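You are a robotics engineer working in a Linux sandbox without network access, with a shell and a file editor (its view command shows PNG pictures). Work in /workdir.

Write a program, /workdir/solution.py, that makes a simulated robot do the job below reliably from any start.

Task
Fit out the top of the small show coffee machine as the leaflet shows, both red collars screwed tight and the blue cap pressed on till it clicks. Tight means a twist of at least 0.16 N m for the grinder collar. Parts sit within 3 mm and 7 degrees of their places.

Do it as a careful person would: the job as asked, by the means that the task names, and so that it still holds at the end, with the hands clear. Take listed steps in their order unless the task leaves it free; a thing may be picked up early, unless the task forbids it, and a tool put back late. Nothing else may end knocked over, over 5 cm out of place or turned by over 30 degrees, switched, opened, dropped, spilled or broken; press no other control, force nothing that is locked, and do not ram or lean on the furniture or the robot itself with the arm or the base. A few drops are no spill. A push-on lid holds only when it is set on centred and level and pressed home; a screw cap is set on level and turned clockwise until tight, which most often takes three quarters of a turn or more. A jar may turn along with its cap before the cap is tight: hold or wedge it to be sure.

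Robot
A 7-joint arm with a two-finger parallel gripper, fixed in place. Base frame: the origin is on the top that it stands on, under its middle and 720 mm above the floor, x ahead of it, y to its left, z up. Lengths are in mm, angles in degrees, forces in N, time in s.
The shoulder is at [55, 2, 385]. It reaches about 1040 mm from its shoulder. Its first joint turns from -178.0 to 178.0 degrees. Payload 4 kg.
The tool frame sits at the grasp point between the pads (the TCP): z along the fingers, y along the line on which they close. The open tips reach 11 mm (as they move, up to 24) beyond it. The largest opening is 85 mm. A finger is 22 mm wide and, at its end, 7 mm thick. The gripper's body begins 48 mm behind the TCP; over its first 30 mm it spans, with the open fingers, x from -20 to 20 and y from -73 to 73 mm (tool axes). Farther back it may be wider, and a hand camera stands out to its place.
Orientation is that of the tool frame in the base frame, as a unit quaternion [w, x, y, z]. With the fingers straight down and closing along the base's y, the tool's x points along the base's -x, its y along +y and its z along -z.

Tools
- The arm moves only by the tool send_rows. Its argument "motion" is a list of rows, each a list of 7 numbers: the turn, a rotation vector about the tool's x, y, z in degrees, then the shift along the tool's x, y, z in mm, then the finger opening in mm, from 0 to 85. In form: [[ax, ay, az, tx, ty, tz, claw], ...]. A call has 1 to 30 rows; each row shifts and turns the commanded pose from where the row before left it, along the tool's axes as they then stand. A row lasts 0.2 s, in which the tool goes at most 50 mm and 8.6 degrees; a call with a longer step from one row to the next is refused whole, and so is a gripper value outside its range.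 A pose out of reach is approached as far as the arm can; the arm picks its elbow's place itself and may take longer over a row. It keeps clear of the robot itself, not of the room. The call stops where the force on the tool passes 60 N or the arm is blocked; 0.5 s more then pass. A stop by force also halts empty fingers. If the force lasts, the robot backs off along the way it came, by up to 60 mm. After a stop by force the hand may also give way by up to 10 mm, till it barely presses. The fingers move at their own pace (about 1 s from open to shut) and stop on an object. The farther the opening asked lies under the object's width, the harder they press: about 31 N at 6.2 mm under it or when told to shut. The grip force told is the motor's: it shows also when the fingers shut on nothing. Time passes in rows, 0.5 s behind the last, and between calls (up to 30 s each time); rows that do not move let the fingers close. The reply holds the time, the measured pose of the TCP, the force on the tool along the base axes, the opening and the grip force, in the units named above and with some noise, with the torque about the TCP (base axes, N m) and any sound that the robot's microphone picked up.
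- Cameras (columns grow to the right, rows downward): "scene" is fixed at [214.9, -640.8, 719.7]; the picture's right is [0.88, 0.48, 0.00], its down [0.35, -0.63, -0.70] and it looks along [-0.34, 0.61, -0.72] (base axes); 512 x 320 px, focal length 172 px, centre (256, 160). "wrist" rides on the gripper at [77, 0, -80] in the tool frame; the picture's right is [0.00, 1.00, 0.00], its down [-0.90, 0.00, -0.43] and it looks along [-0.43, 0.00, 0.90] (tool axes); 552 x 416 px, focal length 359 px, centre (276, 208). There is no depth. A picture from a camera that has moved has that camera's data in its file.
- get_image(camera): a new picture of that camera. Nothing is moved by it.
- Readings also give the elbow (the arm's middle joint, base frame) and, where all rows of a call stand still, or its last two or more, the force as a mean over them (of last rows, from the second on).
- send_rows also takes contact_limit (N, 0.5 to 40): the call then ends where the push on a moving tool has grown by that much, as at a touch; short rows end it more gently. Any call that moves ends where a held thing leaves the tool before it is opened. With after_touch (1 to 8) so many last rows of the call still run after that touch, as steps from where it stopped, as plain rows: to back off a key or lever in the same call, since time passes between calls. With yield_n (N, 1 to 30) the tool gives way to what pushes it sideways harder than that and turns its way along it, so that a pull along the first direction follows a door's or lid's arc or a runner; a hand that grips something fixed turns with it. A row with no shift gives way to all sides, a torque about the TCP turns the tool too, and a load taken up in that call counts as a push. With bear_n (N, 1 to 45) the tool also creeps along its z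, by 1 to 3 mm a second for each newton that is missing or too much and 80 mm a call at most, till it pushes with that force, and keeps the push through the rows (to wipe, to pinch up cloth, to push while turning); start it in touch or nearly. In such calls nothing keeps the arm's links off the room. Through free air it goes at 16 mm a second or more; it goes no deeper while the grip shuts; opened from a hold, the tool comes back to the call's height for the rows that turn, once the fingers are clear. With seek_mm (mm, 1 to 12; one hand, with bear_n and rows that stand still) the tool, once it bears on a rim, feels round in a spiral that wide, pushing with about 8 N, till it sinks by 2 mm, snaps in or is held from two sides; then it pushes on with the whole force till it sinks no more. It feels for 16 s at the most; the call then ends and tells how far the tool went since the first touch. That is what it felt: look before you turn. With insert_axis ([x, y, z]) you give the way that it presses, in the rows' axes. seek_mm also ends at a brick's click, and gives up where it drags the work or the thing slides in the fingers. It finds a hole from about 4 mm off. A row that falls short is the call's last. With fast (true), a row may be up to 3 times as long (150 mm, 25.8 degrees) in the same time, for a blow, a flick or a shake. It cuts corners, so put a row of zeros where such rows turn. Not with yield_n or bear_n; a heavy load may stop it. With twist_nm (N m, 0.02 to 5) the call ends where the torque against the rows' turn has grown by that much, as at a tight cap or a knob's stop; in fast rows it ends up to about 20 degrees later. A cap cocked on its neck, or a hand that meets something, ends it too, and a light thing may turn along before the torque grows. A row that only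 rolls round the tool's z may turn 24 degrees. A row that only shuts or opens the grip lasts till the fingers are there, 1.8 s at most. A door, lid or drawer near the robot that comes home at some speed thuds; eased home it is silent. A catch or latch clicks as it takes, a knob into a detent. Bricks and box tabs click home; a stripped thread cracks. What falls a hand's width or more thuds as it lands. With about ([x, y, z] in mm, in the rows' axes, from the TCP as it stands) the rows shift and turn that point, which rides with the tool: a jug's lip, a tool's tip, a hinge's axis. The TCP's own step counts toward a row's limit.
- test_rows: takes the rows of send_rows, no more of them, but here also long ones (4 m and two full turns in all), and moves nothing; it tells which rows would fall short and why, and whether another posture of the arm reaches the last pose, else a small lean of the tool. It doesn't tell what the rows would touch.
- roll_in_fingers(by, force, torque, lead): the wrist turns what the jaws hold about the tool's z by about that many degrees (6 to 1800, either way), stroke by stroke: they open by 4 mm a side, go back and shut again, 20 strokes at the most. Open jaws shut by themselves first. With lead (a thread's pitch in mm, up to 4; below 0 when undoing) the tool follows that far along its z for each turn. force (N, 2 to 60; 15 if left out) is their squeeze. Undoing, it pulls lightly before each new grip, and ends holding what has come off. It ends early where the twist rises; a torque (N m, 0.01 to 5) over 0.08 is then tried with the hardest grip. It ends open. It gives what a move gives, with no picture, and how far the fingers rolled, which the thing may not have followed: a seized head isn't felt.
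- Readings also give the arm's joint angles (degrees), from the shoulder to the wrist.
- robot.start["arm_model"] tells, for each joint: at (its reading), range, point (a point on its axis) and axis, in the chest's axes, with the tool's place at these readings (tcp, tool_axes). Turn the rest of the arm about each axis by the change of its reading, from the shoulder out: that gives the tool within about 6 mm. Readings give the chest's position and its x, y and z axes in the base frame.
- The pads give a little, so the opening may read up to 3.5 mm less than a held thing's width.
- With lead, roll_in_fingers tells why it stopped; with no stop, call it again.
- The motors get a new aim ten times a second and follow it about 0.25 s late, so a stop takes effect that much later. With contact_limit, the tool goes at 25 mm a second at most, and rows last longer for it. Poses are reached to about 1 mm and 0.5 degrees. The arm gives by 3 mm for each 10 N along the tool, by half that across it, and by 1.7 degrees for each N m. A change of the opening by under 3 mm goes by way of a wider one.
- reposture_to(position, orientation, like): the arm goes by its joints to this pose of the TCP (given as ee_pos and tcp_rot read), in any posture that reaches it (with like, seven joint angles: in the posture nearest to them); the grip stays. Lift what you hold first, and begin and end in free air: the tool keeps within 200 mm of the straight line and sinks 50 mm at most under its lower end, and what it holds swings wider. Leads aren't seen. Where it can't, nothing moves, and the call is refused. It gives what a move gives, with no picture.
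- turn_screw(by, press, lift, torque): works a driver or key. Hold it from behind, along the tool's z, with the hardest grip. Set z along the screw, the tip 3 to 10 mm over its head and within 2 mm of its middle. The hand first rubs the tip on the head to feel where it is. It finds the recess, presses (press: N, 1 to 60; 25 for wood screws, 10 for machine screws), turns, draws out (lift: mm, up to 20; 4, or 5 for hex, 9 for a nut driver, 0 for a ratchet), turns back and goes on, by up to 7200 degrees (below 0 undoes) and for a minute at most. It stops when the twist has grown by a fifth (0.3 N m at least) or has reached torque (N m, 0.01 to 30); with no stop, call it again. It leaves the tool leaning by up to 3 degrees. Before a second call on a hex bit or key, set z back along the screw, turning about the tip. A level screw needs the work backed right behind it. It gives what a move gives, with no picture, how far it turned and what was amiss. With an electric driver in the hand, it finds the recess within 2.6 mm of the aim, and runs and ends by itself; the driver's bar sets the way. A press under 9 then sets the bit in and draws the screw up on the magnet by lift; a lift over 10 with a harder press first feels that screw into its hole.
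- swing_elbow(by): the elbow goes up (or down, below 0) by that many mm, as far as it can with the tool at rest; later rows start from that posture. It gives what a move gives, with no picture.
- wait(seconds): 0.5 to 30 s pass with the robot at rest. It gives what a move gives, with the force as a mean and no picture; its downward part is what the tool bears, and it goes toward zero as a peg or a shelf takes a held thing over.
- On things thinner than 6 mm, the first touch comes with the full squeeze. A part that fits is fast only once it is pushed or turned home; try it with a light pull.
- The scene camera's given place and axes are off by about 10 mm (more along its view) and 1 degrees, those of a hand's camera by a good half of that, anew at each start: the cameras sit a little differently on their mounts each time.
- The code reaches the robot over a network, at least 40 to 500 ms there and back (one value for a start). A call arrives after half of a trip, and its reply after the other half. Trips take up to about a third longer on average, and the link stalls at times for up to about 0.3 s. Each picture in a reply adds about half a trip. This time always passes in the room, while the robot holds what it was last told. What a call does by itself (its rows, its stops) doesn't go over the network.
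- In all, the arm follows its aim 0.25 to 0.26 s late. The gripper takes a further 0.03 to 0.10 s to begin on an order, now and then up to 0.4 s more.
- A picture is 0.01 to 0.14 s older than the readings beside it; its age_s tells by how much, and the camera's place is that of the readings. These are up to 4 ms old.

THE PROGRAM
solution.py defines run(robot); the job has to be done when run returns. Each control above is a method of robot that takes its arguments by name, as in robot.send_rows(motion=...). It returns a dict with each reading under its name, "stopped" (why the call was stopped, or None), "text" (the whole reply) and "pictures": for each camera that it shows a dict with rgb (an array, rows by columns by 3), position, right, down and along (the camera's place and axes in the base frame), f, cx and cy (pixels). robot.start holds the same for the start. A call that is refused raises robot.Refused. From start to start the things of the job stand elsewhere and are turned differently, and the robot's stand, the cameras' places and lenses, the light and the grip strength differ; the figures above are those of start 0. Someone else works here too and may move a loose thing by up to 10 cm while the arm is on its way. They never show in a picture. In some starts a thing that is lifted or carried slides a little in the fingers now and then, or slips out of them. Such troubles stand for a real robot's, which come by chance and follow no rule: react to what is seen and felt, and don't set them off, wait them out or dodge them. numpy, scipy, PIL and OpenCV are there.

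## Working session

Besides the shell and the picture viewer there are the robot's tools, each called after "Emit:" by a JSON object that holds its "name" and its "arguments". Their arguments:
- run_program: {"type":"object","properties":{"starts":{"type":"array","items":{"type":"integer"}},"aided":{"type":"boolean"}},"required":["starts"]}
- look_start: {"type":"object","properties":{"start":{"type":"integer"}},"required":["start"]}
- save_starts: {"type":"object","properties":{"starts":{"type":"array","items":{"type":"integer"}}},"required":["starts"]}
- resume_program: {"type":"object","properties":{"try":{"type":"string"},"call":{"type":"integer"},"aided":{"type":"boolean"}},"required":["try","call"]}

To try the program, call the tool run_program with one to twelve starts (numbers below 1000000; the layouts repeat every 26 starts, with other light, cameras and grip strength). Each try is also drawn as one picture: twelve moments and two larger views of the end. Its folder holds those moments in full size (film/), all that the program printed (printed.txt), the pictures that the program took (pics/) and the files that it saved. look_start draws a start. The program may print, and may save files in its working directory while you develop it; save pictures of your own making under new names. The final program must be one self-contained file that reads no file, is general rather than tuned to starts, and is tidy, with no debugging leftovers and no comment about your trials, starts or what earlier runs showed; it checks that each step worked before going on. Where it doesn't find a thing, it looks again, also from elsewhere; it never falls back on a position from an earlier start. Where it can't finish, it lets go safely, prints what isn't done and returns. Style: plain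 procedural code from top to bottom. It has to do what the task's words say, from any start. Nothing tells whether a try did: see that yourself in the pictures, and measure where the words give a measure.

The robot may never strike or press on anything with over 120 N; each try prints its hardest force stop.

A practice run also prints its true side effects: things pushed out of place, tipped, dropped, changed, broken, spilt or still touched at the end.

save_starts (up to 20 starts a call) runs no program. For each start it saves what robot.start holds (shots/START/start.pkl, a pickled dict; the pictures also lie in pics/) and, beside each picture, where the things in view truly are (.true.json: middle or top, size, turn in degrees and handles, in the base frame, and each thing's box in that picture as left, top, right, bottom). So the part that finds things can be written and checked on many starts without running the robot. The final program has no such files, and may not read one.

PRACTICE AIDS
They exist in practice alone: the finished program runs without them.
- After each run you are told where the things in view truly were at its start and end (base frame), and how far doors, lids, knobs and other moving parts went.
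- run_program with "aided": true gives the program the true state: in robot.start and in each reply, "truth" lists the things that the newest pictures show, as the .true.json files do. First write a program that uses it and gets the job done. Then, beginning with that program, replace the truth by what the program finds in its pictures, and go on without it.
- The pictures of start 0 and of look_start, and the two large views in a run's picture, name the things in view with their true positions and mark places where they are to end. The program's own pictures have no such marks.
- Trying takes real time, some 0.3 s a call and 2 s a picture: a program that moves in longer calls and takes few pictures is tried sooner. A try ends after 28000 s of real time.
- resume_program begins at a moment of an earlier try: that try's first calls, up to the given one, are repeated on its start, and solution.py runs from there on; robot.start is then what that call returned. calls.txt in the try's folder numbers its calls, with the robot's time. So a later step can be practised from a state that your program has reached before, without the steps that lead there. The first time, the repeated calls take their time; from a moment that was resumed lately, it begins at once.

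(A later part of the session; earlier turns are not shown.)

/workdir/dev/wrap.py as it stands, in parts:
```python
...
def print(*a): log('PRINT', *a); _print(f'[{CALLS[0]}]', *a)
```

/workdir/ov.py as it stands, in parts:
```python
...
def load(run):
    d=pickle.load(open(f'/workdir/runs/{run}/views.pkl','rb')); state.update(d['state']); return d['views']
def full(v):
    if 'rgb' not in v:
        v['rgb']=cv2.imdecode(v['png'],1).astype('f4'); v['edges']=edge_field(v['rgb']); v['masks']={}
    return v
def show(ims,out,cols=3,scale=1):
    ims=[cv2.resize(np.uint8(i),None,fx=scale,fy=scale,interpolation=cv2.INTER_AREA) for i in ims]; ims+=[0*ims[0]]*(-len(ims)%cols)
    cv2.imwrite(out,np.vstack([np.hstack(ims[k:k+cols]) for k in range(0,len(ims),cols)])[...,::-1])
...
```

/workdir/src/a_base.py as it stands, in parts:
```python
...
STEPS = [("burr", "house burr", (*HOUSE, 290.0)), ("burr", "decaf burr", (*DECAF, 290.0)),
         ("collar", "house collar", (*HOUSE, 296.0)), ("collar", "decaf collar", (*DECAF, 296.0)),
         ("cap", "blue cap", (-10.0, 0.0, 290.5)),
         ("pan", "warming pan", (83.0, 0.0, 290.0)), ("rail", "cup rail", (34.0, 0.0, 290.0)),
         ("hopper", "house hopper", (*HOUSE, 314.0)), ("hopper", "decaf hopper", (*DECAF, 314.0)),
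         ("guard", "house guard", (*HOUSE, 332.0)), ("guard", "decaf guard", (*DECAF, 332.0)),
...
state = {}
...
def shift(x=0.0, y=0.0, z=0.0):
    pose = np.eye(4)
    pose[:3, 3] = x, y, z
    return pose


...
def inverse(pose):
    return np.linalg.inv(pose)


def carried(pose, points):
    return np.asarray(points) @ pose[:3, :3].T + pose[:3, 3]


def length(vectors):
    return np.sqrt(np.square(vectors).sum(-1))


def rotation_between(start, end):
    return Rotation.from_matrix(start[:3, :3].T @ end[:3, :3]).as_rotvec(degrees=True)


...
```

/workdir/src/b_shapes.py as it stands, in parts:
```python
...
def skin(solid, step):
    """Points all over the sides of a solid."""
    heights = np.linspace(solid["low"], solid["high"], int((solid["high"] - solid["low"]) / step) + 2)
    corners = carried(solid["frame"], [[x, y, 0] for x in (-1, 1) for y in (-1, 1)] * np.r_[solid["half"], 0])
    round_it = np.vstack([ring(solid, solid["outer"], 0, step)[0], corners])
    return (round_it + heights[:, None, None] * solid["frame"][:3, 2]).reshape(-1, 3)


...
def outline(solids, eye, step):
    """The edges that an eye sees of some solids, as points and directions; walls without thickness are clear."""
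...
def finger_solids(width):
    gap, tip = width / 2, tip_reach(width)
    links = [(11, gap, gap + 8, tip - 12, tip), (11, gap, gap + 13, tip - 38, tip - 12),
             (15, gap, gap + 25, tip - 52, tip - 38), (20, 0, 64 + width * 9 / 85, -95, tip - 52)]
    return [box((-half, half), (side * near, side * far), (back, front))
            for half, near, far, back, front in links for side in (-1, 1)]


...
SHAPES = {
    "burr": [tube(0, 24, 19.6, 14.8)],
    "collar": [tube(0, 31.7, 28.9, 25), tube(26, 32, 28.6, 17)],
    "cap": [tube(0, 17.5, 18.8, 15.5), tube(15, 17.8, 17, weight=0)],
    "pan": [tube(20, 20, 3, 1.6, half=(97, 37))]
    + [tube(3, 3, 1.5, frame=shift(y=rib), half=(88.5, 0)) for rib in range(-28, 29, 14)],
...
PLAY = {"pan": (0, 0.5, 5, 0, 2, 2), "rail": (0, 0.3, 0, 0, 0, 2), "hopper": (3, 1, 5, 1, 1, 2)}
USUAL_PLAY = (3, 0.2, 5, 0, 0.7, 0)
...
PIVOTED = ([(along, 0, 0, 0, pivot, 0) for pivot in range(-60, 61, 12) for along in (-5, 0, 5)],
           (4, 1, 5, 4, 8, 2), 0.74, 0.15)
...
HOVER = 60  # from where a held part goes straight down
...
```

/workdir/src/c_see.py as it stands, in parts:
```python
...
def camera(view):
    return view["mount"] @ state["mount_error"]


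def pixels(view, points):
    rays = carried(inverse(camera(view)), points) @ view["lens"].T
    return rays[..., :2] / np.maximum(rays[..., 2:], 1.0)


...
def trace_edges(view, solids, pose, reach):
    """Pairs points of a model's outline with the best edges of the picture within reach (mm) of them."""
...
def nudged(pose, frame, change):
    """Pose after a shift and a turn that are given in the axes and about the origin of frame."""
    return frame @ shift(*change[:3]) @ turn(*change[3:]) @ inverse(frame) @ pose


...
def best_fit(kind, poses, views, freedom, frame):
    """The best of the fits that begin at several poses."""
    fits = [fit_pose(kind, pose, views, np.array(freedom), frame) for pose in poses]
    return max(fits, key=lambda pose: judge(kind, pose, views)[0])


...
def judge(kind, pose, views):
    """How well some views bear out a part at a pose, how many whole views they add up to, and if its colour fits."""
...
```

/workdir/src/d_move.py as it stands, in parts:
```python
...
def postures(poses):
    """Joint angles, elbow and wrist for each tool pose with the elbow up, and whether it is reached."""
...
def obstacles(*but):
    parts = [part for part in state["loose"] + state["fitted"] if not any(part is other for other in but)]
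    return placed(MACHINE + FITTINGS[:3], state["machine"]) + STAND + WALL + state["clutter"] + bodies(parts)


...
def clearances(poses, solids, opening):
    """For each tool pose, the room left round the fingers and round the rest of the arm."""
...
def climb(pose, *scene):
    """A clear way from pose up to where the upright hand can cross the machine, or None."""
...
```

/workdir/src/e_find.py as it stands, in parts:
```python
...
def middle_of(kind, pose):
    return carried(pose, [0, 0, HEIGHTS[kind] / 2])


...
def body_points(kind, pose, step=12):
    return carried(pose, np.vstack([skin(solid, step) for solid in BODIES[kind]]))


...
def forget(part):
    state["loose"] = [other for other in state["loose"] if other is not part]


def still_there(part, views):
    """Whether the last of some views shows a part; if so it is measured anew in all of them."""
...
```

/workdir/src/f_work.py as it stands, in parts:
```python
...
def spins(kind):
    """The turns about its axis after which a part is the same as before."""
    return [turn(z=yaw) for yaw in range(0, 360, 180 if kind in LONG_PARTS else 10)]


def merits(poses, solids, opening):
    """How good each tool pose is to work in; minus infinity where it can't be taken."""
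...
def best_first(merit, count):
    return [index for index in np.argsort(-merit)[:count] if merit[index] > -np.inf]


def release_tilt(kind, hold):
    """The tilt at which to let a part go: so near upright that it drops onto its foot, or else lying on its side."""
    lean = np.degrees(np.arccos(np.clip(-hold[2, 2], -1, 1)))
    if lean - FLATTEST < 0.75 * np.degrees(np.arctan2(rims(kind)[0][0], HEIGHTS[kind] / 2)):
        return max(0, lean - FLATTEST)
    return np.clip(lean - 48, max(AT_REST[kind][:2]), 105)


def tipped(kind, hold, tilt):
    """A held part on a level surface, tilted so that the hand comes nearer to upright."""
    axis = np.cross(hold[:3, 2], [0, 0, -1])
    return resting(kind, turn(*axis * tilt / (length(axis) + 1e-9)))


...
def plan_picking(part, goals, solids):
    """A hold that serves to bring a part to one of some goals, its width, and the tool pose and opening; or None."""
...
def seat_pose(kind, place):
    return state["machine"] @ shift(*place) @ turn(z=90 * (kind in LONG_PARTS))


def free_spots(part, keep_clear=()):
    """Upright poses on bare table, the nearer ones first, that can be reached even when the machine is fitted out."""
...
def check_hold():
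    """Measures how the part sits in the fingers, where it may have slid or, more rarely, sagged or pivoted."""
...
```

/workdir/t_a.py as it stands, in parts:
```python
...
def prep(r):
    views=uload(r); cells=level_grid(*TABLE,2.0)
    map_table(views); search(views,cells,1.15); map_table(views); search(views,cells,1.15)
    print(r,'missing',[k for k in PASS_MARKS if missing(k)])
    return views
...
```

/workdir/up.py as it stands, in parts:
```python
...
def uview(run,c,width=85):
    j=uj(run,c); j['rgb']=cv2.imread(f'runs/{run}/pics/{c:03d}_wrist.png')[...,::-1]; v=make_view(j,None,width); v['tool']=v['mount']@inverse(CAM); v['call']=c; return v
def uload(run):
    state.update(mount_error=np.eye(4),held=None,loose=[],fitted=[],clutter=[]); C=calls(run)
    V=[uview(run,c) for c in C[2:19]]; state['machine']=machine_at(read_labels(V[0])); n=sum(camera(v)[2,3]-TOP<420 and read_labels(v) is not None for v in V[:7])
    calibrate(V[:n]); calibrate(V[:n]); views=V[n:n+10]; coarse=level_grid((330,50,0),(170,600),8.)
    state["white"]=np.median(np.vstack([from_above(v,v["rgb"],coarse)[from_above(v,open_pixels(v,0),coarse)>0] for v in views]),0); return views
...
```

Emit:
{"name": "run_program", "arguments": {"starts": [1064,1090,1049,1050,1051,1052,1053,1054,1055,1056,1057,1058]}}

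```text
start 1064: the program ran to its end; ended at 2226 s after 979 calls; force stops 0; side effects: none; picture: runs/046_start1064/film.png
truly, at the start (base frame, mm): cup rail middle [461.0, 407.0, 29.0], turned -127.0 degrees; house lid middle [252.0, -437.0, 15.0], turned 65.0 degrees; ring burr middle [333.0, 465.0, 12.0], turned 178.0 degrees; empty bean hopper middle [86.0, 290.0, 43.0], turned -46.0 degrees; finger guard middle [208.0, 390.0, 28.0], turned -94.0 degrees; decaf lid middle [178.0, 525.0, 15.0], turned -160.0 degrees; grinder collar middle [250.0, -305.0, 16.0], turned 59.0 degrees; grinder collar middle [370.0, 592.0, 16.0], turned -175.0 degrees
truly, at the end (base frame, mm): cup warming pan middle [411.0, 149.0, 300.0], turned -90.0 degrees; cup rail middle [360.0, 150.0, 319.0], turned -90.0 degrees; empty bean hopper middle [238.0, 78.0, 357.0], turned -105.0 degrees; finger guard middle [238.0, 78.0, 360.0], turned 82.0 degrees; house lid middle [237.0, 77.0, 408.0], turned 155.0 degrees; empty bean hopper middle [237.0, 222.0, 357.0], turned -15.0 degrees; decaf lid middle [237.0, 221.0, 408.0], turned -180.0 degrees; tablet chute cap middle [317.0, 150.0, 300.0], turned -158.0 degrees; grinder collar middle [237.0, 78.0, 312.0], turned 135.0 degrees; grinder collar middle [237.0, 222.0, 312.0], turned -173.0 degrees
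house burr: the burr slipped out of the fingers
blue cap: the cap slipped out of the fingers
blue cap: no loose cap was found
house hopper: the hopper slipped out of the fingers
All parts are fitted.

start 1090: the program ran to its end; ended at 1079 s after 462 calls; force stops 0; side effects: none; picture: runs/046_start1090/film.png
truly, at the start (base frame, mm): cup warming pan middle [472.0, -109.0, 10.0], turned 84.0 degrees; cup rail middle [461.0, 407.0, 29.0], turned -127.0 degrees; empty bean hopper middle [296.0, -136.0, 43.0], turned 88.0 degrees; house lid middle [252.0, -437.0, 15.0], turned 65.0 degrees; ring burr middle [334.0, 465.0, 12.0], turned 178.0 degrees; empty bean hopper middle [86.0, 290.0, 43.0], turned -46.0 degrees; finger guard middle [208.0, 390.0, 28.0], turned -94.0 degrees; decaf lid middle [178.0, 525.0, 15.0], turned -160.0 degrees; grinder collar middle [250.0, -305.0, 16.0], turned 59.0 degrees; grinder collar middle [370.0, 592.0, 16.0], turned -175.0 degrees
truly, at the end (base frame, mm): cup warming pan middle [410.0, 151.0, 300.0], turned -90.0 degrees; cup rail middle [361.0, 150.0, 319.0], turned -90.0 degrees; empty bean hopper middle [237.0, 78.0, 357.0], turned 139.0 degrees; finger guard middle [237.0, 78.0, 360.0], turned 82.0 degrees; house lid middle [237.0, 77.0, 408.0], turned 155.0 degrees; empty bean hopper middle [237.0, 222.0, 357.0], turned -16.0 degrees; decaf lid middle [237.0, 223.0, 408.0], turned -180.0 degrees; tablet chute cap middle [317.0, 150.0, 300.0], turned -10.0 degrees; grinder collar middle [237.0, 78.0, 312.0], turned 137.0 degrees; grinder collar middle [237.0, 222.0, 312.0], turned -174.0 degrees
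All parts are fitted.

start 1049: the program ran to its end; ended at 1180 s after 426 calls; force stops 0; side effects: none; picture: runs/046_start1049/film.png
truly, at the start (base frame, mm): cup rail middle [514.0, 158.0, 29.0], turned -88.0 degrees; finger guard middle [337.0, -557.0, 28.0], turned -23.0 degrees; ring burr middle [424.0, 471.0, 12.0], turned 81.0 degrees; empty bean hopper middle [274.0, 261.0, 43.0], turned 13.0 degrees; finger guard middle [191.0, 421.0, 28.0], turned 165.0 degrees; decaf lid middle [174.0, 552.0, 15.0], turned 80.0 degrees; tablet chute cap middle [256.0, -506.0, 10.0], turned -43.0 degrees; grinder collar middle [416.0, 286.0, 16.0], turned 165.0 degrees
truly, at the end (base frame, mm): cup warming pan middle [410.0, 49.0, 300.0], turned -90.0 degrees; cup rail middle [361.0, 49.0, 319.0], turned -90.0 degrees; empty bean hopper middle [238.0, -22.0, 357.0], turned 145.0 degrees; finger guard middle [237.0, -22.0, 360.0], turned 56.0 degrees; house lid middle [237.0, -22.0, 408.0], turned 152.0 degrees; empty bean hopper middle [237.0, 121.0, 357.0], turned 11.0 degrees; finger guard middle [237.0, 122.0, 360.0], turned 124.0 degrees; decaf lid middle [237.0, 122.0, 408.0], turned 40.0 degrees; tablet chute cap middle [317.0, 50.0, 300.0], turned 47.0 degrees; grinder collar middle [237.0, -22.0, 312.0], turned -160.0 degrees; grinder collar middle [237.0, 122.0, 312.0], turned 165.0 degrees
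All parts are fitted.

start 1050: the program ran to its end; ended at 343 s after 144 calls; force stops 0; side effects: none; picture: runs/046_start1050/film.png
truly, at the start (base frame, mm): cup warming pan middle [484.0, -251.0, 10.0], turned 109.0 degrees; cup rail middle [478.0, 522.0, 29.0], turned -80.0 degrees; ring burr middle [505.0, -44.0, 12.0], turned 160.0 degrees; empty bean hopper middle [255.0, -200.0, 43.0], turned 90.0 degrees; finger guard middle [359.0, -501.0, 28.0], turned -131.0 degrees; house lid middle [289.0, -339.0, 15.0], turned -176.0 degrees; ring burr middle [388.0, 451.0, 12.0], turned 141.0 degrees; empty bean hopper middle [74.0, 324.0, 43.0], turned -28.0 degrees; tablet chute cap middle [478.0, -419.0, 10.0], turned -32.0 degrees; grinder collar middle [412.0, -74.0, 16.0], turned -131.0 degrees
truly, at the end (base frame, mm): cup warming pan middle [484.0, -251.0, 10.0], turned 109.0 degrees; ring burr middle [237.0, 28.0, 302.0], turned 179.0 degrees; empty bean hopper middle [255.0, -200.0, 43.0], turned 90.0 degrees; finger guard middle [359.0, -501.0, 28.0], turned -131.0 degrees; house lid middle [289.0, -339.0, 15.0], turned -176.0 degrees; ring burr middle [237.0, 172.0, 302.0], turned 129.0 degrees; empty bean hopper middle [74.0, 324.0, 43.0], turned -28.0 degrees; tablet chute cap middle [478.0, -419.0, 10.0], turned -32.0 degrees; grinder collar middle [275.0, 43.0, 317.0], turned -15.0 degrees
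house collar: there is no room to put the collar down
house collar: there is no room to put the collar down
house collar: there is no room to put the collar down
house collar: there is no room to put the collar down
Not done: house collar, decaf collar, blue cap, warming pan, cup rail, house hopper, decaf hopper, house guard, decaf guard, house lid, decaf lid

start 1051: the program ran to its end; ended at 1144 s after 476 calls; force stops 0; side effects: none; picture: runs/046_start1051/film.png
truly, at the start (base frame, mm): cup warming pan middle [477.0, -259.0, 10.0], turned 81.0 degrees; cup rail middle [487.0, 385.0, 29.0], turned 92.0 degrees; ring burr middle [512.0, 88.0, 12.0], turned -133.0 degrees; empty bean hopper middle [256.0, -303.0, 43.0], turned 176.0 degrees; finger guard middle [320.0, -170.0, 28.0], turned -74.0 degrees; house lid middle [426.0, -461.0, 15.0], turned -87.0 degrees; ring burr middle [547.0, 297.0, 12.0], turned 16.0 degrees; empty bean hopper middle [95.0, 300.0, 43.0], turned 99.0 degrees; finger guard middle [384.0, 524.0, 28.0], turned 78.0 degrees; decaf lid middle [187.0, 533.0, 15.0], turned -169.0 degrees; tablet chute cap middle [296.0, -430.0, 10.0], turned 21.0 degrees; grinder collar middle [371.0, -324.0, 16.0], turned 91.0 degrees; grinder collar middle [266.0, 349.0, 16.0], turned -90.0 degrees
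truly, at the end (base frame, mm): cup warming pan middle [410.0, 49.0, 300.0], turned -90.0 degrees; cup rail middle [361.0, 50.0, 319.0], turned 90.0 degrees; empty bean hopper middle [237.0, -21.0, 357.0], turned -124.0 degrees; finger guard middle [238.0, -21.0, 360.0], turned 55.0 degrees; house lid middle [237.0, -20.0, 408.0], turned 73.0 degrees; empty bean hopper middle [237.0, 123.0, 357.0], turned 49.0 degrees; decaf lid middle [237.0, 124.0, 408.0], turned 151.0 degrees; tablet chute cap middle [317.0, 50.0, 300.0], turned 91.0 degrees; grinder collar middle [237.0, -22.0, 312.0], turned 101.0 degrees; grinder collar middle [237.0, 122.0, 312.0], turned -110.0 degrees
house burr: the burr slipped out of the fingers
All parts are fitted.

start 1052: the program ran to its end; ended at 1055 s after 419 calls; force stops 0; side effects: none; picture: runs/046_start1052/film.png
truly, at the start (base frame, mm): cup warming pan middle [460.0, -221.0, 10.0], turned 95.0 degrees; cup rail middle [468.0, 531.0, 29.0], turned -81.0 degrees; empty bean hopper middle [231.0, -293.0, 43.0], turned 87.0 degrees; finger guard middle [474.0, -450.0, 28.0], turned -57.0 degrees; house lid middle [250.0, -481.0, 15.0], turned -161.0 degrees; ring burr middle [291.0, 478.0, 12.0], turned 20.0 degrees; empty bean hopper middle [244.0, 348.0, 43.0], turned -68.0 degrees; finger guard middle [308.0, 650.0, 28.0], turned 176.0 degrees; decaf lid middle [102.0, 521.0, 15.0], turned -70.0 degrees; grinder collar middle [171.0, -104.0, 16.0], turned 64.0 degrees; grinder collar middle [380.0, 389.0, 16.0], turned -116.0 degrees
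truly, at the end (base frame, mm): cup warming pan middle [411.0, 99.0, 300.0], turned -90.0 degrees; cup rail middle [361.0, 100.0, 319.0], turned -90.0 degrees; empty bean hopper middle [237.0, 28.0, 357.0], turned 177.0 degrees; finger guard middle [237.0, 28.0, 360.0], turned 3.0 degrees; house lid middle [236.0, 28.0, 408.0], turned -71.0 degrees; empty bean hopper middle [237.0, 172.0, 357.0], turned -78.0 degrees; decaf lid middle [237.0, 172.0, 408.0], turned -110.0 degrees; tablet chute cap middle [317.0, 100.0, 300.0], turned -63.0 degrees; grinder collar middle [237.0, 28.0, 312.0], turned 135.0 degrees; grinder collar middle [237.0, 172.0, 312.0], turned -116.0 degrees
All parts are fitted.

start 1053: the program ran to its end; ended at 1508 s after 642 calls; force stops 0; side effects: none; picture: runs/046_start1053/film.png
truly, at the start (base frame, mm): cup warming pan middle [490.0, -216.0, 10.0], turned 90.0 degrees; cup rail middle [476.0, 340.0, 29.0], turned 73.0 degrees; empty bean hopper middle [234.0, -240.0, 43.0], turned -94.0 degrees; finger guard middle [363.0, -305.0, 28.0], turned 29.0 degrees; house lid middle [252.0, -447.0, 15.0], turned 37.0 degrees; ring burr middle [413.0, 536.0, 12.0], turned -47.0 degrees; empty bean hopper middle [39.0, 295.0, 38.0], turned 18.0 degrees; finger guard middle [296.0, 241.0, 28.0], turned 17.0 degrees; decaf lid middle [218.0, 423.0, 15.0], turned 168.0 degrees; grinder collar middle [485.0, -510.0, 16.0], turned -137.0 degrees; grinder collar middle [377.0, 354.0, 16.0], turned -7.0 degrees
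truly, at the end (base frame, mm): cup warming pan middle [411.0, 49.0, 300.0], turned -90.0 degrees; cup rail middle [361.0, 50.0, 319.0], turned 90.0 degrees; empty bean hopper middle [237.0, -22.0, 357.0], turned -36.0 degrees; finger guard middle [237.0, -22.0, 360.0], turned 178.0 degrees; house lid middle [236.0, -22.0, 408.0], turned 96.0 degrees; empty bean hopper middle [237.0, 122.0, 357.0], turned -85.0 degrees; decaf lid middle [237.0, 121.0, 408.0], turned 139.0 degrees; tablet chute cap middle [317.0, 50.0, 300.0], turned 40.0 degrees; grinder collar middle [237.0, -22.0, 312.0], turned -87.0 degrees; grinder collar middle [237.0, 122.0, 312.0], turned -16.0 degrees
decaf burr: the burr is no longer where it was
warming pan: the pan slipped out of the fingers
cup rail: the rail slipped out of the fingers
All parts are fitted.

start 1054: the program ran to its end; ended at 1173 s after 484 calls; force stops 0; side effects: none; picture: runs/046_start1054/film.png
truly, at the start (base frame, mm): cup rail middle [436.0, 462.0, 29.0], turned -92.0 degrees; ring burr middle [308.0, 346.0, 12.0], turned -61.0 degrees; empty bean hopper middle [91.0, 293.0, 43.0], turned -157.0 degrees; finger guard middle [357.0, 512.0, 28.0], turned 145.0 degrees; decaf lid middle [223.0, 526.0, 15.0], turned -111.0 degrees; grinder collar middle [446.0, 260.0, 16.0], turned 156.0 degrees
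truly, at the end (base frame, mm): cup warming pan middle [410.0, 49.0, 300.0], turned -90.0 degrees; cup rail middle [361.0, 50.0, 319.0], turned -90.0 degrees; empty bean hopper middle [237.0, -21.0, 357.0], turned 129.0 degrees; finger guard middle [237.0, -21.0, 360.0], turned 63.0 degrees; house lid middle [236.0, -21.0, 408.0], turned 133.0 degrees; empty bean hopper middle [237.0, 123.0, 357.0], turned 170.0 degrees; finger guard middle [238.0, 122.0, 360.0], turned 135.0 degrees; decaf lid middle [236.0, 123.0, 408.0], turned -150.0 degrees; tablet chute cap middle [317.0, 50.0, 300.0], turned -29.0 degrees; grinder collar middle [237.0, -22.0, 312.0], turned 149.0 degrees; grinder collar middle [237.0, 122.0, 312.0], turned 126.0 degrees
All parts are fitted.

start 1055: the program ran to its end; ended at 1103 s after 461 calls; force stops 0; side effects: none; picture: runs/046_start1055/film.png
truly, at the start (base frame, mm): cup warming pan middle [487.0, -243.0, 10.0], turned 97.0 degrees; cup rail middle [475.0, 430.0, 29.0], turned -107.0 degrees; ring burr middle [360.0, -200.0, 12.0], turned -72.0 degrees; empty bean hopper middle [246.0, -220.0, 43.0], turned -172.0 degrees; finger guard middle [391.0, -340.0, 28.0], turned 6.0 degrees; house lid middle [248.0, -492.0, 15.0], turned -83.0 degrees; ring burr middle [309.0, 296.0, 12.0], turned 117.0 degrees; finger guard middle [315.0, 597.0, 28.0], turned -79.0 degrees; tablet chute cap middle [425.0, -511.0, 10.0], turned 46.0 degrees; grinder collar middle [303.0, -363.0, 16.0], turned -99.0 degrees; grinder collar middle [288.0, 448.0, 16.0], turned 73.0 degrees
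truly, at the end (base frame, mm): cup warming pan middle [411.0, 49.0, 300.0], turned -90.0 degrees; cup rail middle [361.0, 50.0, 319.0], turned -90.0 degrees; empty bean hopper middle [238.0, -22.0, 357.0], turned -102.0 degrees; finger guard middle [238.0, -22.0, 360.0], turned 155.0 degrees; house lid middle [238.0, -23.0, 408.0], turned -13.0 degrees; empty bean hopper middle [236.0, 122.0, 357.0], turned -93.0 degrees; finger guard middle [237.0, 122.0, 360.0], turned -70.0 degrees; decaf lid middle [237.0, 121.0, 408.0], turned 138.0 degrees; tablet chute cap middle [317.0, 50.0, 300.0], turned 116.0 degrees; grinder collar middle [237.0, -22.0, 312.0], turned -56.0 degrees; grinder collar middle [237.0, 122.0, 312.0], turned 43.0 degrees
All parts are fitted.

start 1056: the program ran to its end; ended at 1157 s after 436 calls; force stops 0; side effects: none; picture: runs/046_start1056/film.png
truly, at the start (base frame, mm): cup warming pan middle [490.0, -296.0, 10.0], turned 87.0 degrees; cup rail middle [473.0, 432.0, 29.0], turned 104.0 degrees; ring burr middle [469.0, -118.0, 12.0], turned 146.0 degrees; empty bean hopper middle [275.0, -254.0, 43.0], turned -6.0 degrees; finger guard middle [390.0, -237.0, 28.0], turned 173.0 degrees; house lid middle [272.0, -428.0, 15.0], turned 93.0 degrees; ring burr middle [318.0, 288.0, 12.0], turned 116.0 degrees; empty bean hopper middle [160.0, 281.0, 43.0], turned 112.0 degrees; finger guard middle [276.0, 367.0, 28.0], turned 78.0 degrees; decaf lid middle [163.0, 569.0, 15.0], turned 35.0 degrees; tablet chute cap middle [209.0, -120.0, 10.0], turned 37.0 degrees; grinder collar middle [422.0, -470.0, 16.0], turned 30.0 degrees; grinder collar middle [351.0, 448.0, 16.0], turned 106.0 degrees
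truly, at the end (base frame, mm): cup warming pan middle [410.0, 49.0, 300.0], turned -90.0 degrees; cup rail middle [361.0, 50.0, 319.0], turned 90.0 degrees; empty bean hopper middle [237.0, -22.0, 357.0], turned 54.0 degrees; finger guard middle [237.0, -21.0, 360.0], turned -37.0 degrees; house lid middle [237.0, -22.0, 408.0], turned 154.0 degrees; empty bean hopper middle [236.0, 123.0, 357.0], turned 51.0 degrees; decaf lid middle [237.0, 122.0, 408.0], turned -5.0 degrees; tablet chute cap middle [317.0, 50.0, 300.0], turned 156.0 degrees; grinder collar middle [237.0, -22.0, 312.0], turned 79.0 degrees; grinder collar middle [237.0, 122.0, 312.0], turned 87.0 degrees
All parts are fitted.

start 1057: the program ran to its end; ended at 1058 s after 469 calls; force stops 0; side effects: none; picture: runs/046_start1057/film.png
truly, at the start (base frame, mm): cup warming pan middle [484.0, -280.0, 10.0], turned 86.0 degrees; cup rail middle [469.0, 543.0, 29.0], turned 97.0 degrees; ring burr middle [372.0, -139.0, 12.0], turned 80.0 degrees; empty bean hopper middle [266.0, -249.0, 43.0], turned -4.0 degrees; finger guard middle [358.0, -513.0, 28.0], turned -160.0 degrees; house lid middle [299.0, -398.0, 15.0], turned 0.0 degrees; empty bean hopper middle [153.0, 291.0, 43.0], turned 78.0 degrees; decaf lid middle [259.0, 619.0, 15.0], turned 87.0 degrees; tablet chute cap middle [516.0, -437.0, 10.0], turned 165.0 degrees; grinder collar middle [384.0, -239.0, 16.0], turned 163.0 degrees
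truly, at the end (base frame, mm): cup warming pan middle [410.0, 49.0, 300.0], turned -90.0 degrees; cup rail middle [361.0, 50.0, 319.0], turned 90.0 degrees; empty bean hopper middle [237.0, -22.0, 357.0], turned 55.0 degrees; finger guard middle [237.0, -22.0, 360.0], turned -101.0 degrees; house lid middle [238.0, -22.0, 408.0], turned 90.0 degrees; empty bean hopper middle [236.0, 122.0, 357.0], turned 30.0 degrees; finger guard middle [235.0, 123.0, 360.0], turned 14.0 degrees; decaf lid middle [236.0, 122.0, 408.0], turned 67.0 degrees; tablet chute cap middle [317.0, 50.0, 300.0], turned -136.0 degrees; grinder collar middle [237.0, -22.0, 312.0], turned 163.0 degrees; grinder collar middle [237.0, 122.0, 312.0], turned 45.0 degrees
house guard: the guard is no longer where it was
All parts are fitted.

start 1058: the program ran to its end; ended at 1105 s after 456 calls; force stops 0; side effects: none; picture: runs/046_start1058/film.png
truly, at the start (base frame, mm): cup warming pan middle [429.0, -365.0, 10.0], turned 65.0 degrees; cup rail middle [495.0, 256.0, 29.0], turned 85.0 degrees; ring burr middle [221.0, -449.0, 12.0], turned 166.0 degrees; empty bean hopper middle [251.0, -288.0, 43.0], turned -125.0 degrees; finger guard middle [218.0, -577.0, 28.0], turned -140.0 degrees; house lid middle [332.0, -579.0, 15.0], turned -174.0 degrees; ring burr middle [385.0, 294.0, 12.0], turned 116.0 degrees; empty bean hopper middle [235.0, 229.0, 43.0], turned 163.0 degrees; finger guard middle [401.0, 387.0, 28.0], turned -64.0 degrees; decaf lid middle [125.0, 383.0, 15.0], turned 93.0 degrees; tablet chute cap middle [481.0, -623.0, 10.0], turned 175.0 degrees; grinder collar middle [297.0, -430.0, 16.0], turned 99.0 degrees; grinder collar middle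 [409.0, 170.0, 16.0], turned 49.0 degrees
truly, at the end (base frame, mm): cup warming pan middle [410.0, -49.0, 300.0], turned 90.0 degrees; cup rail middle [361.0, -50.0, 319.0], turned -90.0 degrees; empty bean hopper middle [237.0, -122.0, 357.0], turned -55.0 degrees; finger guard middle [236.0, -122.0, 360.0], turned -100.0 degrees; house lid middle [236.0, -122.0, 408.0], turned -24.0 degrees; empty bean hopper middle [238.0, 22.0, 357.0], turned 123.0 degrees; decaf lid middle [237.0, 22.0, 408.0], turned 33.0 degrees; tablet chute cap middle [317.0, -50.0, 300.0], turned -135.0 degrees; grinder collar middle [237.0, -122.0, 312.0], turned 130.0 degrees; grinder collar middle [237.0, 22.0, 312.0], turned 29.0 degrees
house burr: the burr is no longer where it was
All parts are fitted.
```

```bash
cd /workdir && export OMP_NUM_THREADS=1 OPENBLAS_NUM_THREADS=1; cp -r src bak/src_046; cp solution.py bak/solution_046.py; python3 up.py pics/a.png 4 0.7 046_start1050:112..200; tail -32 runs/046_start1050/calls.txt | tr '\n' ';'
```

```text
113 274.5 s send_rows;114 276.0 s send_rows;115 277.9 s send_rows;116 278.1 s get_image;117 280.5 s send_rows;118 282.6 s send_rows;119 282.7 s get_image;120 286.0 s send_rows;121 288.6 s send_rows;122 288.8 s get_image;123 292.4 s send_rows;124 294.0 s reposture_to;125 296.7 s send_rows;126 296.9 s get_image;127 299.9 s send_rows;128 300.1 s get_image;129 301.2 s send_rows;130 303.3 s send_rows;131 305.1 s send_rows;132 307.6 s send_rows;133 310.7 s send_rows;134 313.4 s send_rows;135 316.1 s send_rows;136 318.8 s send_rows;137 319.0 s get_image;138 326.5 s send_rows;139 329.5 s send_rows;140 336.2 s send_rows;141 337.2 s send_rows;142 338.7 s send_rows;143 340.6 s send_rows;144 342.9 s send_rows;
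```

View /workdir/pics/a.png

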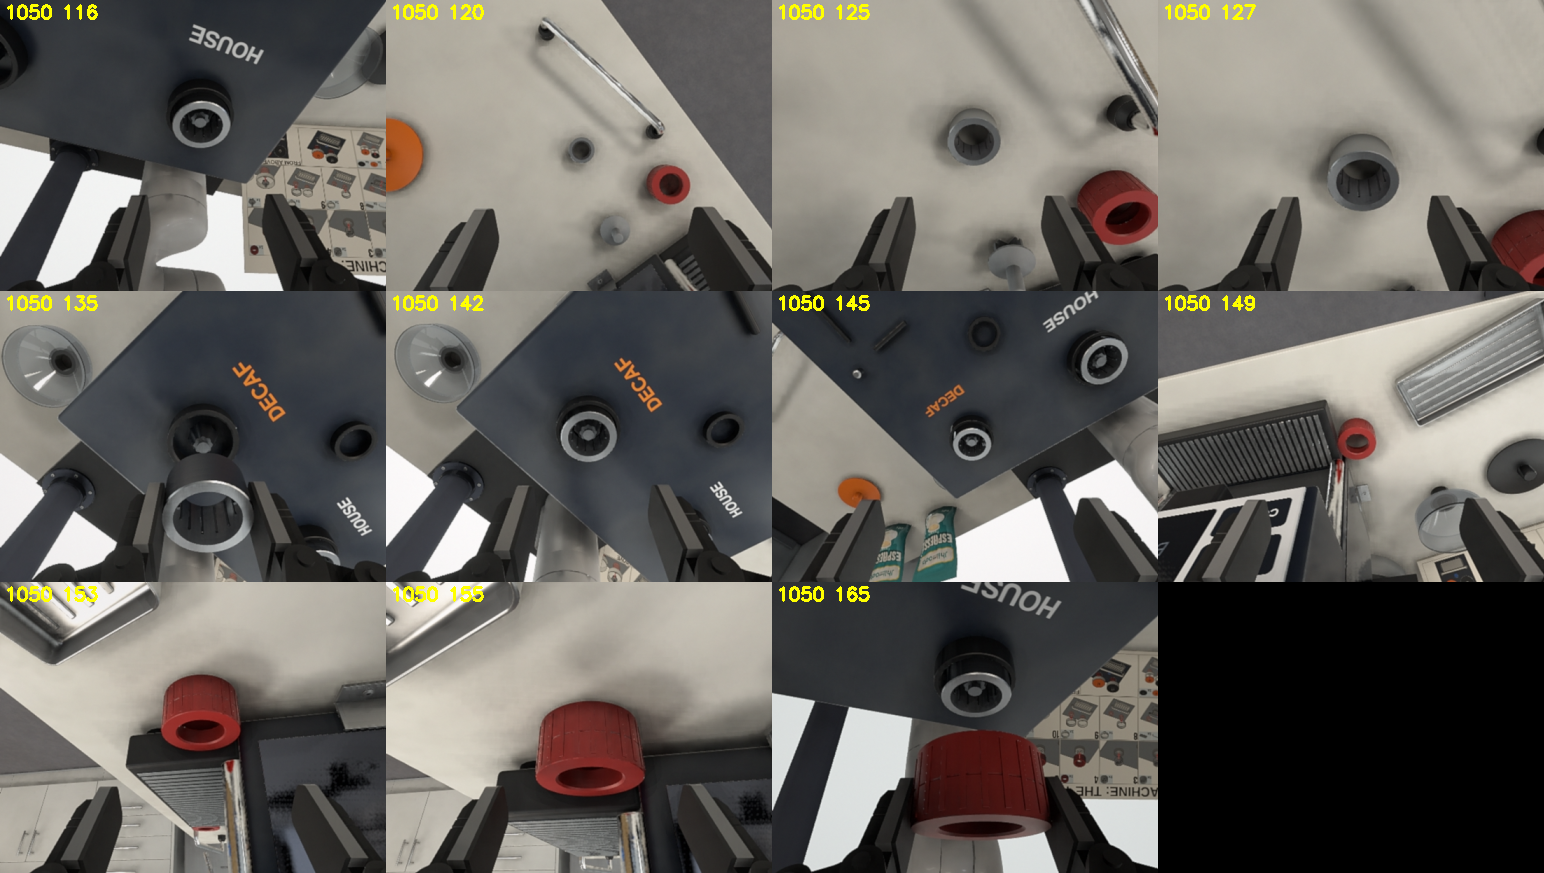

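```bash
cd /workdir && export OMP_NUM_THREADS=1 OPENBLAS_NUM_THREADS=1; cat > t_c.py <<'EOF'
from t_a import *
import ov
G=ov.__dict__
r='046_start1050'; prep(r)
goals=[seat_pose(k,p) for k,n,p in STEPS]
state['fitted']=[dict(kind=STEPS[i][0],pose=goals[i]) for i in range(2)]
state['loose']=[p for p in state['loose'] if p['kind']!='burr']
p=min((p for p in state['loose'] if p['kind']=='collar'),key=lambda p:p['pose'][1,3]); print(p['pose'][:3,3])
still_there(p,[uview(r,149)]); pl=plan_picking(p,[goals[2]],obstacles(p)); hold=pl[0]; print(hold[:3,2:].T.ravel(),pl[2][:3,2:].T.ravel()); forget(p)
print((uview(r,155)['tool']@shift(z=35))[:3,2:].T.ravel())
state['held']=dict(p,hold=hold,width=57.5)
v=uview(r,165,57.5); state['tool']=v['tool']; G['take_view']=lambda:v
P0=v['tool']@inverse(hold); check_hold(); h=state['held']['hold']; P=v['tool']@inverse(h)
print(judge('collar',P0,[v]),judge('collar',P,[v]),(P0-goals[2])[:3,3],(P-goals[2])[:3,3],h[:3,2:].T.ravel(),rotation_between(hold,h),release_tilt('collar',h))
S=free_spots(state['held']); print(len(S),[s[:2,3].round().tolist() for s in S])
if __name__=='__main__':
  ims=[]
  for X in(P0,P):
    im=np.uint8(255*(v['rgb']/255)**.6).copy()
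    for q in pixels(v,carried(X,outline(SHAPES['collar'],carried(inverse(X),camera(v)[:3,3]),3)[0])): cv2.circle(im,tuple(np.int32(q)),1,(0,255,0),-1)
    ims.append(im)
  show(ims,'pics/a.png',2,1.3)
  for s in S:
    poses=s@spins('collar')@tipped('collar',h,release_tilt('collar',h)); f,re=clearances(poses@h,obstacles(),71.5); m=merits(poses@h,obstacles(),71.5)
    print(s[:2,3],(m>-np.inf).sum(),postures(poses@h)[3].sum(),f.max(),re.max(),[bool(climb(shift(z=HOVER)@q@h,obstacles(),71.5,body_points('collar',inverse(h)))) for q in poses[best_first(m,5)]])
  tips=np.vstack([skin(solid,7) for solid in finger_solids(71.5)[:4]]); print('tips lowest',carried(h,tips)[:,2].min(),carried(hold,tips)[:,2].min())
EOF
python3 t_c.py
```

```text
046_start1050 missing []
[412.25 -74.06   0.  ]
[-0.54 -0.   -0.84  6.59  0.   31.15] [  0.09   0.54  -0.84 411.42 -80.69  31.15]
[  0.09   0.53  -0.84 410.77 -79.44  30.04]
(np.float64(0.70472536354887), np.float64(0.5685063642580817), np.True_) (np.float64(0.8009401128481449), np.float64(0.7107597634397145), np.True_) [ 2.17  0.32 57.43] [25.25  7.04 54.89] [-0.89  0.17 -0.42  2.45 -4.93 37.6 ] [ 11.26 -31.16  -2.66] 0
12 [[260.0, -470.0], [460.0, -510.0], [400.0, -390.0], [220.0, 350.0], [280.0, -570.0], [240.0, 450.0], [140.0, 430.0], [220.0, 550.0], [380.0, -570.0], [380.0, -270.0], [80.0, 510.0], [340.0, 450.0]]
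[ 260. -470.] 0 21 40.0 -23.389531310440127 []
[ 460. -510.] 0 15 40.0 -23.389531310440127 []
[ 400. -390.] 0 21 40.0 -23.389531310440127 []
[220. 350.] 0 28 40.0 -23.389531310440134 []
[ 280. -570.] 0 17 40.0 -23.389531310440127 []
[240. 450.] 0 23 40.0 -23.389531310440127 []
[140. 430.] 0 25 40.0 -23.389531310440127 []
[220. 550.] 0 19 40.0 -23.389531310440127 []
[ 380. -570.] 0 15 33.727432075667295 -23.389531310440127 []
[ 380. -270.] 0 25 37.582003726414825 -23.389531310440127 []
[ 80. 510.] 0 21 40.0 -23.389531310440127 []
[340. 450.] 0 21 40.0 -23.389531310440127 []
tips lowest 14.16319659489631 12.096512210407258
```

View /workdir/pics/a.png

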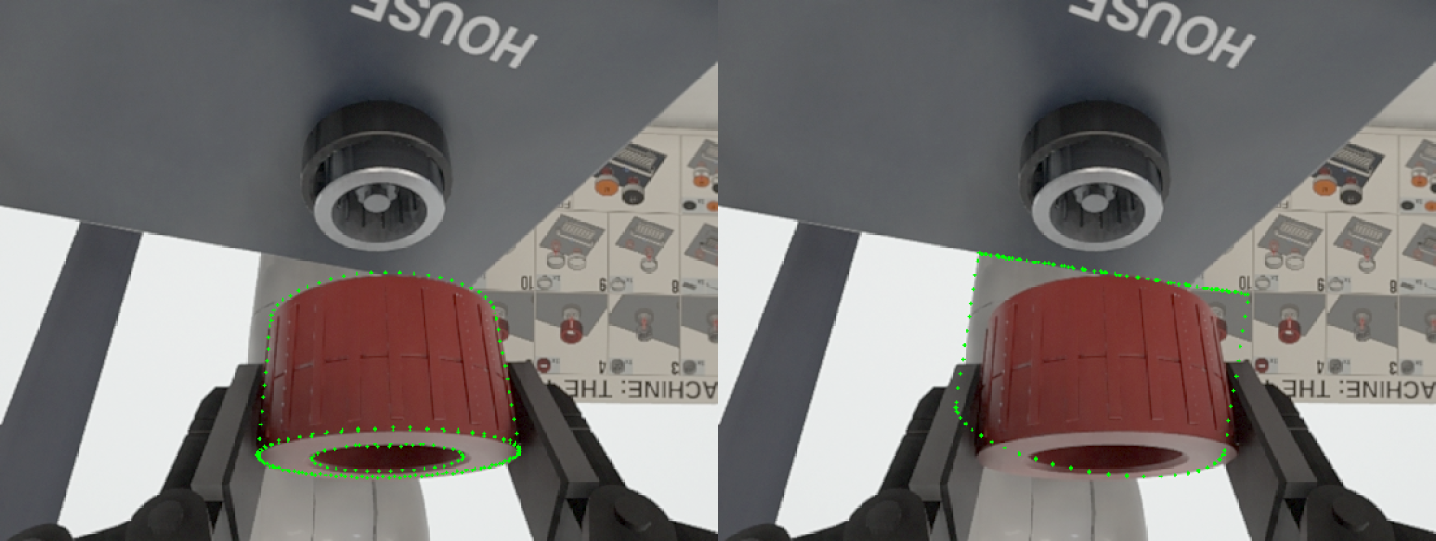

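```bash
cd /workdir && export OMP_NUM_THREADS=1 OPENBLAS_NUM_THREADS=1; cat > t_p.py <<'EOF'
from up import *
import os
if not os.path.exists('piv_cases.pkl'):
    C=[]; n=0
    for f in sorted(glob.glob('runs/0[234]*/views.pkl')):
        r=f.split('/')[1]; V=load(r); last=-99
        for v in V:
            if 'check_hold' in v['who'] and v['held'] and v['held']['kind'] not in('hopper','rail'):
                k=v['held']['kind']; hold=v['held']['hold'] if v['call']-last>12 else hold; last=v['call']
                P=v['tool']@inverse(hold); T=[t for t in v['truth'] or [] if k.split()[-1] in t['name'] and length(np.array(t['centre'])-middle_of(k,P))<50]
                full(v); n+=1; play=PLAY.get(k,USUAL_PLAY)
                a=best_fit(k,[shift(z=-s)@P for s in(0,4,8)],[v],play,v['tool']@shift(z=12)); m=judge(k,a,[v])[0]
                for key in('rgb','edges','masks'): v.pop(key)
                if m<.7: C.append((r,v,hold,T[0] if T else None,{k:state[k] for k in('mount_error','machine','white')}))
    print(n,'checks'); pickle.dump(C,open('piv_cases.pkl','wb'))
C=pickle.load(open('piv_cases.pkl','rb')); print(len(C))
def tryit(name,k,v,pose,T):
    pads=v['tool']@shift(z=12); out=[best_fit(k,[shift(z=-s)@pose for s in(0,4,8)],[v],PLAY.get(k,USUAL_PLAY),pads)]
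    for fr in((4,1,5,4,8,2),(4,.3,5,.5,8,.5)):
        out.append(best_fit(k,[nudged(shift(z=-s)@pose,pads,t) for s in(0,7,14) for t in PIVOTED[0]],[v],fr,pads))
    print(name,k,'lean',int(np.degrees(np.arccos(np.clip(-(inverse(pose)@v['tool'])[2,2],-1,1)))),'true',T and T['tilt'],*['| %.2f (%.2f) t%d x%d e%.1f'%(judge(k,X,[v])[0],trace_edges(v,SHAPES[k],X,1.2)[3].mean(),np.degrees(np.arccos(min(1,X[2,2]))),np.degrees(np.arcsin(X[:3,2]@pads[:3,1])),length(middle_of(k,X)-(T['centre'] if T else middle_of(k,pose)))) for X in out],flush=True)
if __name__=='__main__':
  r='046_start1050'; uload(r); v=uview(r,165,57.5); tryit(r,'collar',v,shift(1,0,58)@seat_pose('collar',STEPS[2][2]),None)
  for r,v,hold,T,S in C:
    state.update(S); full(v); tryit(f"{r[:3]}_{r[9:]} {v['call']}",v['held']['kind'],v,v['tool']@inverse(hold),T)
EOF
time timeout 570 python3 t_p.py
```

```text
690 checks
37
046_start1050 collar lean 32 true None | 0.59 (0.99) t0 x0 e0.5 | 0.69 (0.70) t6 x0 e5.2 | 0.72 (0.73) t2 x0 e3.3
020_37 357 guard lean 23 true 0 | 0.64 (0.72) t0 x0 e0.5 | 0.68 (0.69) t16 x0 e3.0 | 0.69 (0.71) t14 x0 e2.3
020_37 387 guard lean 24 true 0 | 0.49 (0.50) t0 x0 e3.0 | 0.52 (0.63) t5 x2 e1.6 | 0.55 (0.57) t4 x0 e5.7
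020_38 188 cap lean 16 true 0 | 0.58 (0.92) t0 x0 e0.8 | 0.79 (0.83) t62 x0 e0.3 | 0.93 (0.93) t5 x0 e4.0
020_40 347 guard lean 24 true 0 | 0.62 (0.76) t0 x0 e0.4 | 0.64 (0.67) t16 x0 e2.9 | 0.67 (0.69) t14 x0 e2.5
020_41 340 guard lean 24 true 0 | 0.64 (0.71) t0 x0 e0.5 | 0.67 (0.67) t5 x1 e1.7 | 0.66 (0.72) t0 x0 e0.6
020_47 122 burr lean 7 true 40 | 0.02 (0.09) t0 x0 e9.1 | 1.00 (1.05) t41 x0 e5.0 | 0.90 (0.90) t38 x0 e1.4
020_47 126 burr lean 7 true 40 | -0.03 (0.10) t0 x0 e8.4 | 0.96 (1.03) t41 x0 e5.1 | 0.91 (1.05) t41 x0 e4.1
020_47 131 burr lean 8 true 36 | 0.02 (0.09) t0 x0 e6.9 | 1.06 (1.08) t39 x0 e3.3 | 1.08 (1.09) t39 x0 e3.3
020_47 177 burr lean 0 true 33 | 0.31 (0.37) t0 x0 e18.5 | 0.91 (0.94) t29 x0 e0.9 | 0.84 (0.91) t29 x0 e1.1
020_47 182 burr lean 0 true 32 | 0.30 (0.31) t0 x0 e10.5 | 0.87 (0.88) t27 x0 e1.2 | 0.87 (0.88) t27 x0 e1.0
020_47 187 burr lean 0 true 32 | 0.32 (0.35) t0 x0 e10.8 | 0.89 (0.95) t30 x2 e1.3 | 0.83 (0.88) t30 x0 e0.4
020_47 204 burr lean 1 true 31 | 0.28 (0.36) t0 x0 e12.1 | 0.78 (0.82) t33 x0 e0.7 | 0.78 (0.82) t32 x0 e0.7
020_47 236 burr lean 1 true 31 | 0.34 (0.34) t0 x0 e20.0 | 0.78 (0.78) t53 x-1 e3.8 | 0.76 (0.78) t52 x0 e3.8
020_47 240 burr lean 1 true 30 | 0.29 (0.32) t0 x0 e19.1 | 0.74 (0.78) t38 x0 e1.1 | 0.79 (0.81) t38 x0 e1.1
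020_49 367 guard lean 16 true 0 | 0.68 (0.76) t0 x0 e0.5 | 0.71 (0.78) t0 x0 e0.4 | 0.72 (0.77) t2 x0 e0.8
020_50 545 guard lean 15 true 0 | 0.62 (0.62) t0 x0 e1.6 | 0.70 (0.71) t0 x0 e1.4 | 0.66 (0.67) t0 x0 e1.3
023_13 333 guard lean 24 true 0 | 0.66 (0.75) t0 x0 e1.0 | 0.68 (0.76) t0 x0 e0.6 | 0.67 (0.76) t1 x0 e0.5
023_3 694 collar lean 135 true 111 | -0.02 (0.04) t69 x0 e8.7 | 0.69 (0.75) t74 x0 e5.6 | 0.67 (0.74) t75 x0 e6.1
023_3 736 collar lean 74 true 173 | 0.68 (0.77) t7 x0 e0.9 | 0.93 (0.95) t11 x-1 e7.7 | 0.91 (0.94) t10 x0 e8.1
023_3 739 collar lean 74 true 165 | 0.69 (0.78) t15 x0 e0.4 | 0.90 (0.93) t21 x1 e10.0 | 0.91 (0.92) t20 x0 e10.2
025_107 216 collar lean 8 true 2 | 0.61 (0.71) t1 x0 e8.6 | 0.79 (0.81) t2 x0 e1.4 | 0.82 (0.83) t2 x0 e1.5
025_107 494 black lid lean 7 true 3 | 0.55 (0.73) t1 x0 e0.4 | 0.56 (0.73) t0 x0 e0.6 | 0.57 (0.60) t12 x0 e5.1
025_124 370 guard lean 24 true 1 | 0.69 (0.78) t0 x0 e0.8 | 0.69 (0.77) t1 x-1 e1.1 | 0.72 (0.78) t0 x0 e1.2
025_37 403 guard lean 24 true 0 | 0.66 (0.74) t0 x0 e1.6 | 0.76 (0.78) t2 x2 e1.6 | 0.67 (0.74) t0 x0 e1.7
025_37 433 guard lean 24 true 0 | 0.56 (0.59) t0 x0 e1.0 | 0.57 (0.60) t0 x0 e1.0 | 0.58 (0.59) t0 x0 e1.4
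031_137 248 collar lean 0 true 180 | 0.60 (0.64) t2 x0 e7.0 | 0.66 (0.69) t25 x0 e6.6 | 0.65 (0.68) t25 x0 e6.6
031_137 253 collar lean 0 true 178 | 0.59 (0.65) t0 x0 e5.9 | 0.62 (0.62) t46 x1 e13.9 | 0.62 (0.62) t46 x0 e13.8
031_137 258 collar lean 0 true 177 | 0.65 (0.68) t0 x0 e6.8 | 0.62 (0.63) t48 x1 e14.2 | 0.62 (0.64) t1 x0 e7.4
031_137 275 collar lean 3 true 177 | 0.64 (0.66) t0 x0 e8.5 | 0.66 (0.68) t0 x0 e7.4 | 0.66 (0.66) t0 x0 e7.9
031_137 307 collar lean 3 true 177 | 0.63 (0.66) t0 x0 e9.5 | 0.62 (0.65) t0 x0 e9.7 | 0.64 (0.66) t0 x0 e9.7
031_140 415 guard lean 15 true 1 | 0.64 (0.64) t0 x0 e0.6 | 0.66 (0.69) t1 x-1 e0.9 | 0.65 (0.65) t0 x0 e1.0
031_145 377 guard lean 24 true 1 | 0.67 (0.75) t1 x0 e0.5 | 0.70 (0.77) t1 x0 e0.4 | 0.70 (0.77) t1 x0 e0.4
037_163 421 guard lean 24 true 1 | 0.58 (0.75) t0 x0 e0.5 | 0.67 (0.72) t18 x0 e3.6 | 0.69 (0.71) t17 x0 e3.5
037_164 397 guard lean 15 true 1 | 0.63 (0.70) t0 x0 e1.0 | 0.66 (0.72) t9 x0 e1.2 | 0.71 (0.78) t6 x0 e0.3
037_167 414 guard lean 23 true 0 | 0.53 (0.60) t0 x0 e0.7 | 0.59 (0.65) t0 x0 e0.8 | 0.57 (0.63) t0 x0 e0.8
037_174 465 guard lean 24 true 1 | 0.65 (0.80) t0 x0 e1.0 | 0.62 (0.80) t0 x0 e1.0 | 0.66 (0.81) t0 x0 e1.1
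037_181 299 burr lean 0 true 13 | 0.61 (0.62) t0 x0 e1.1 | 1.01 (1.01) t13 x0 e0.9 | 1.01 (1.02) t13 x0 e0.9
real	7m32.773s
user	7m24.934s
sys	0m2.685s
```

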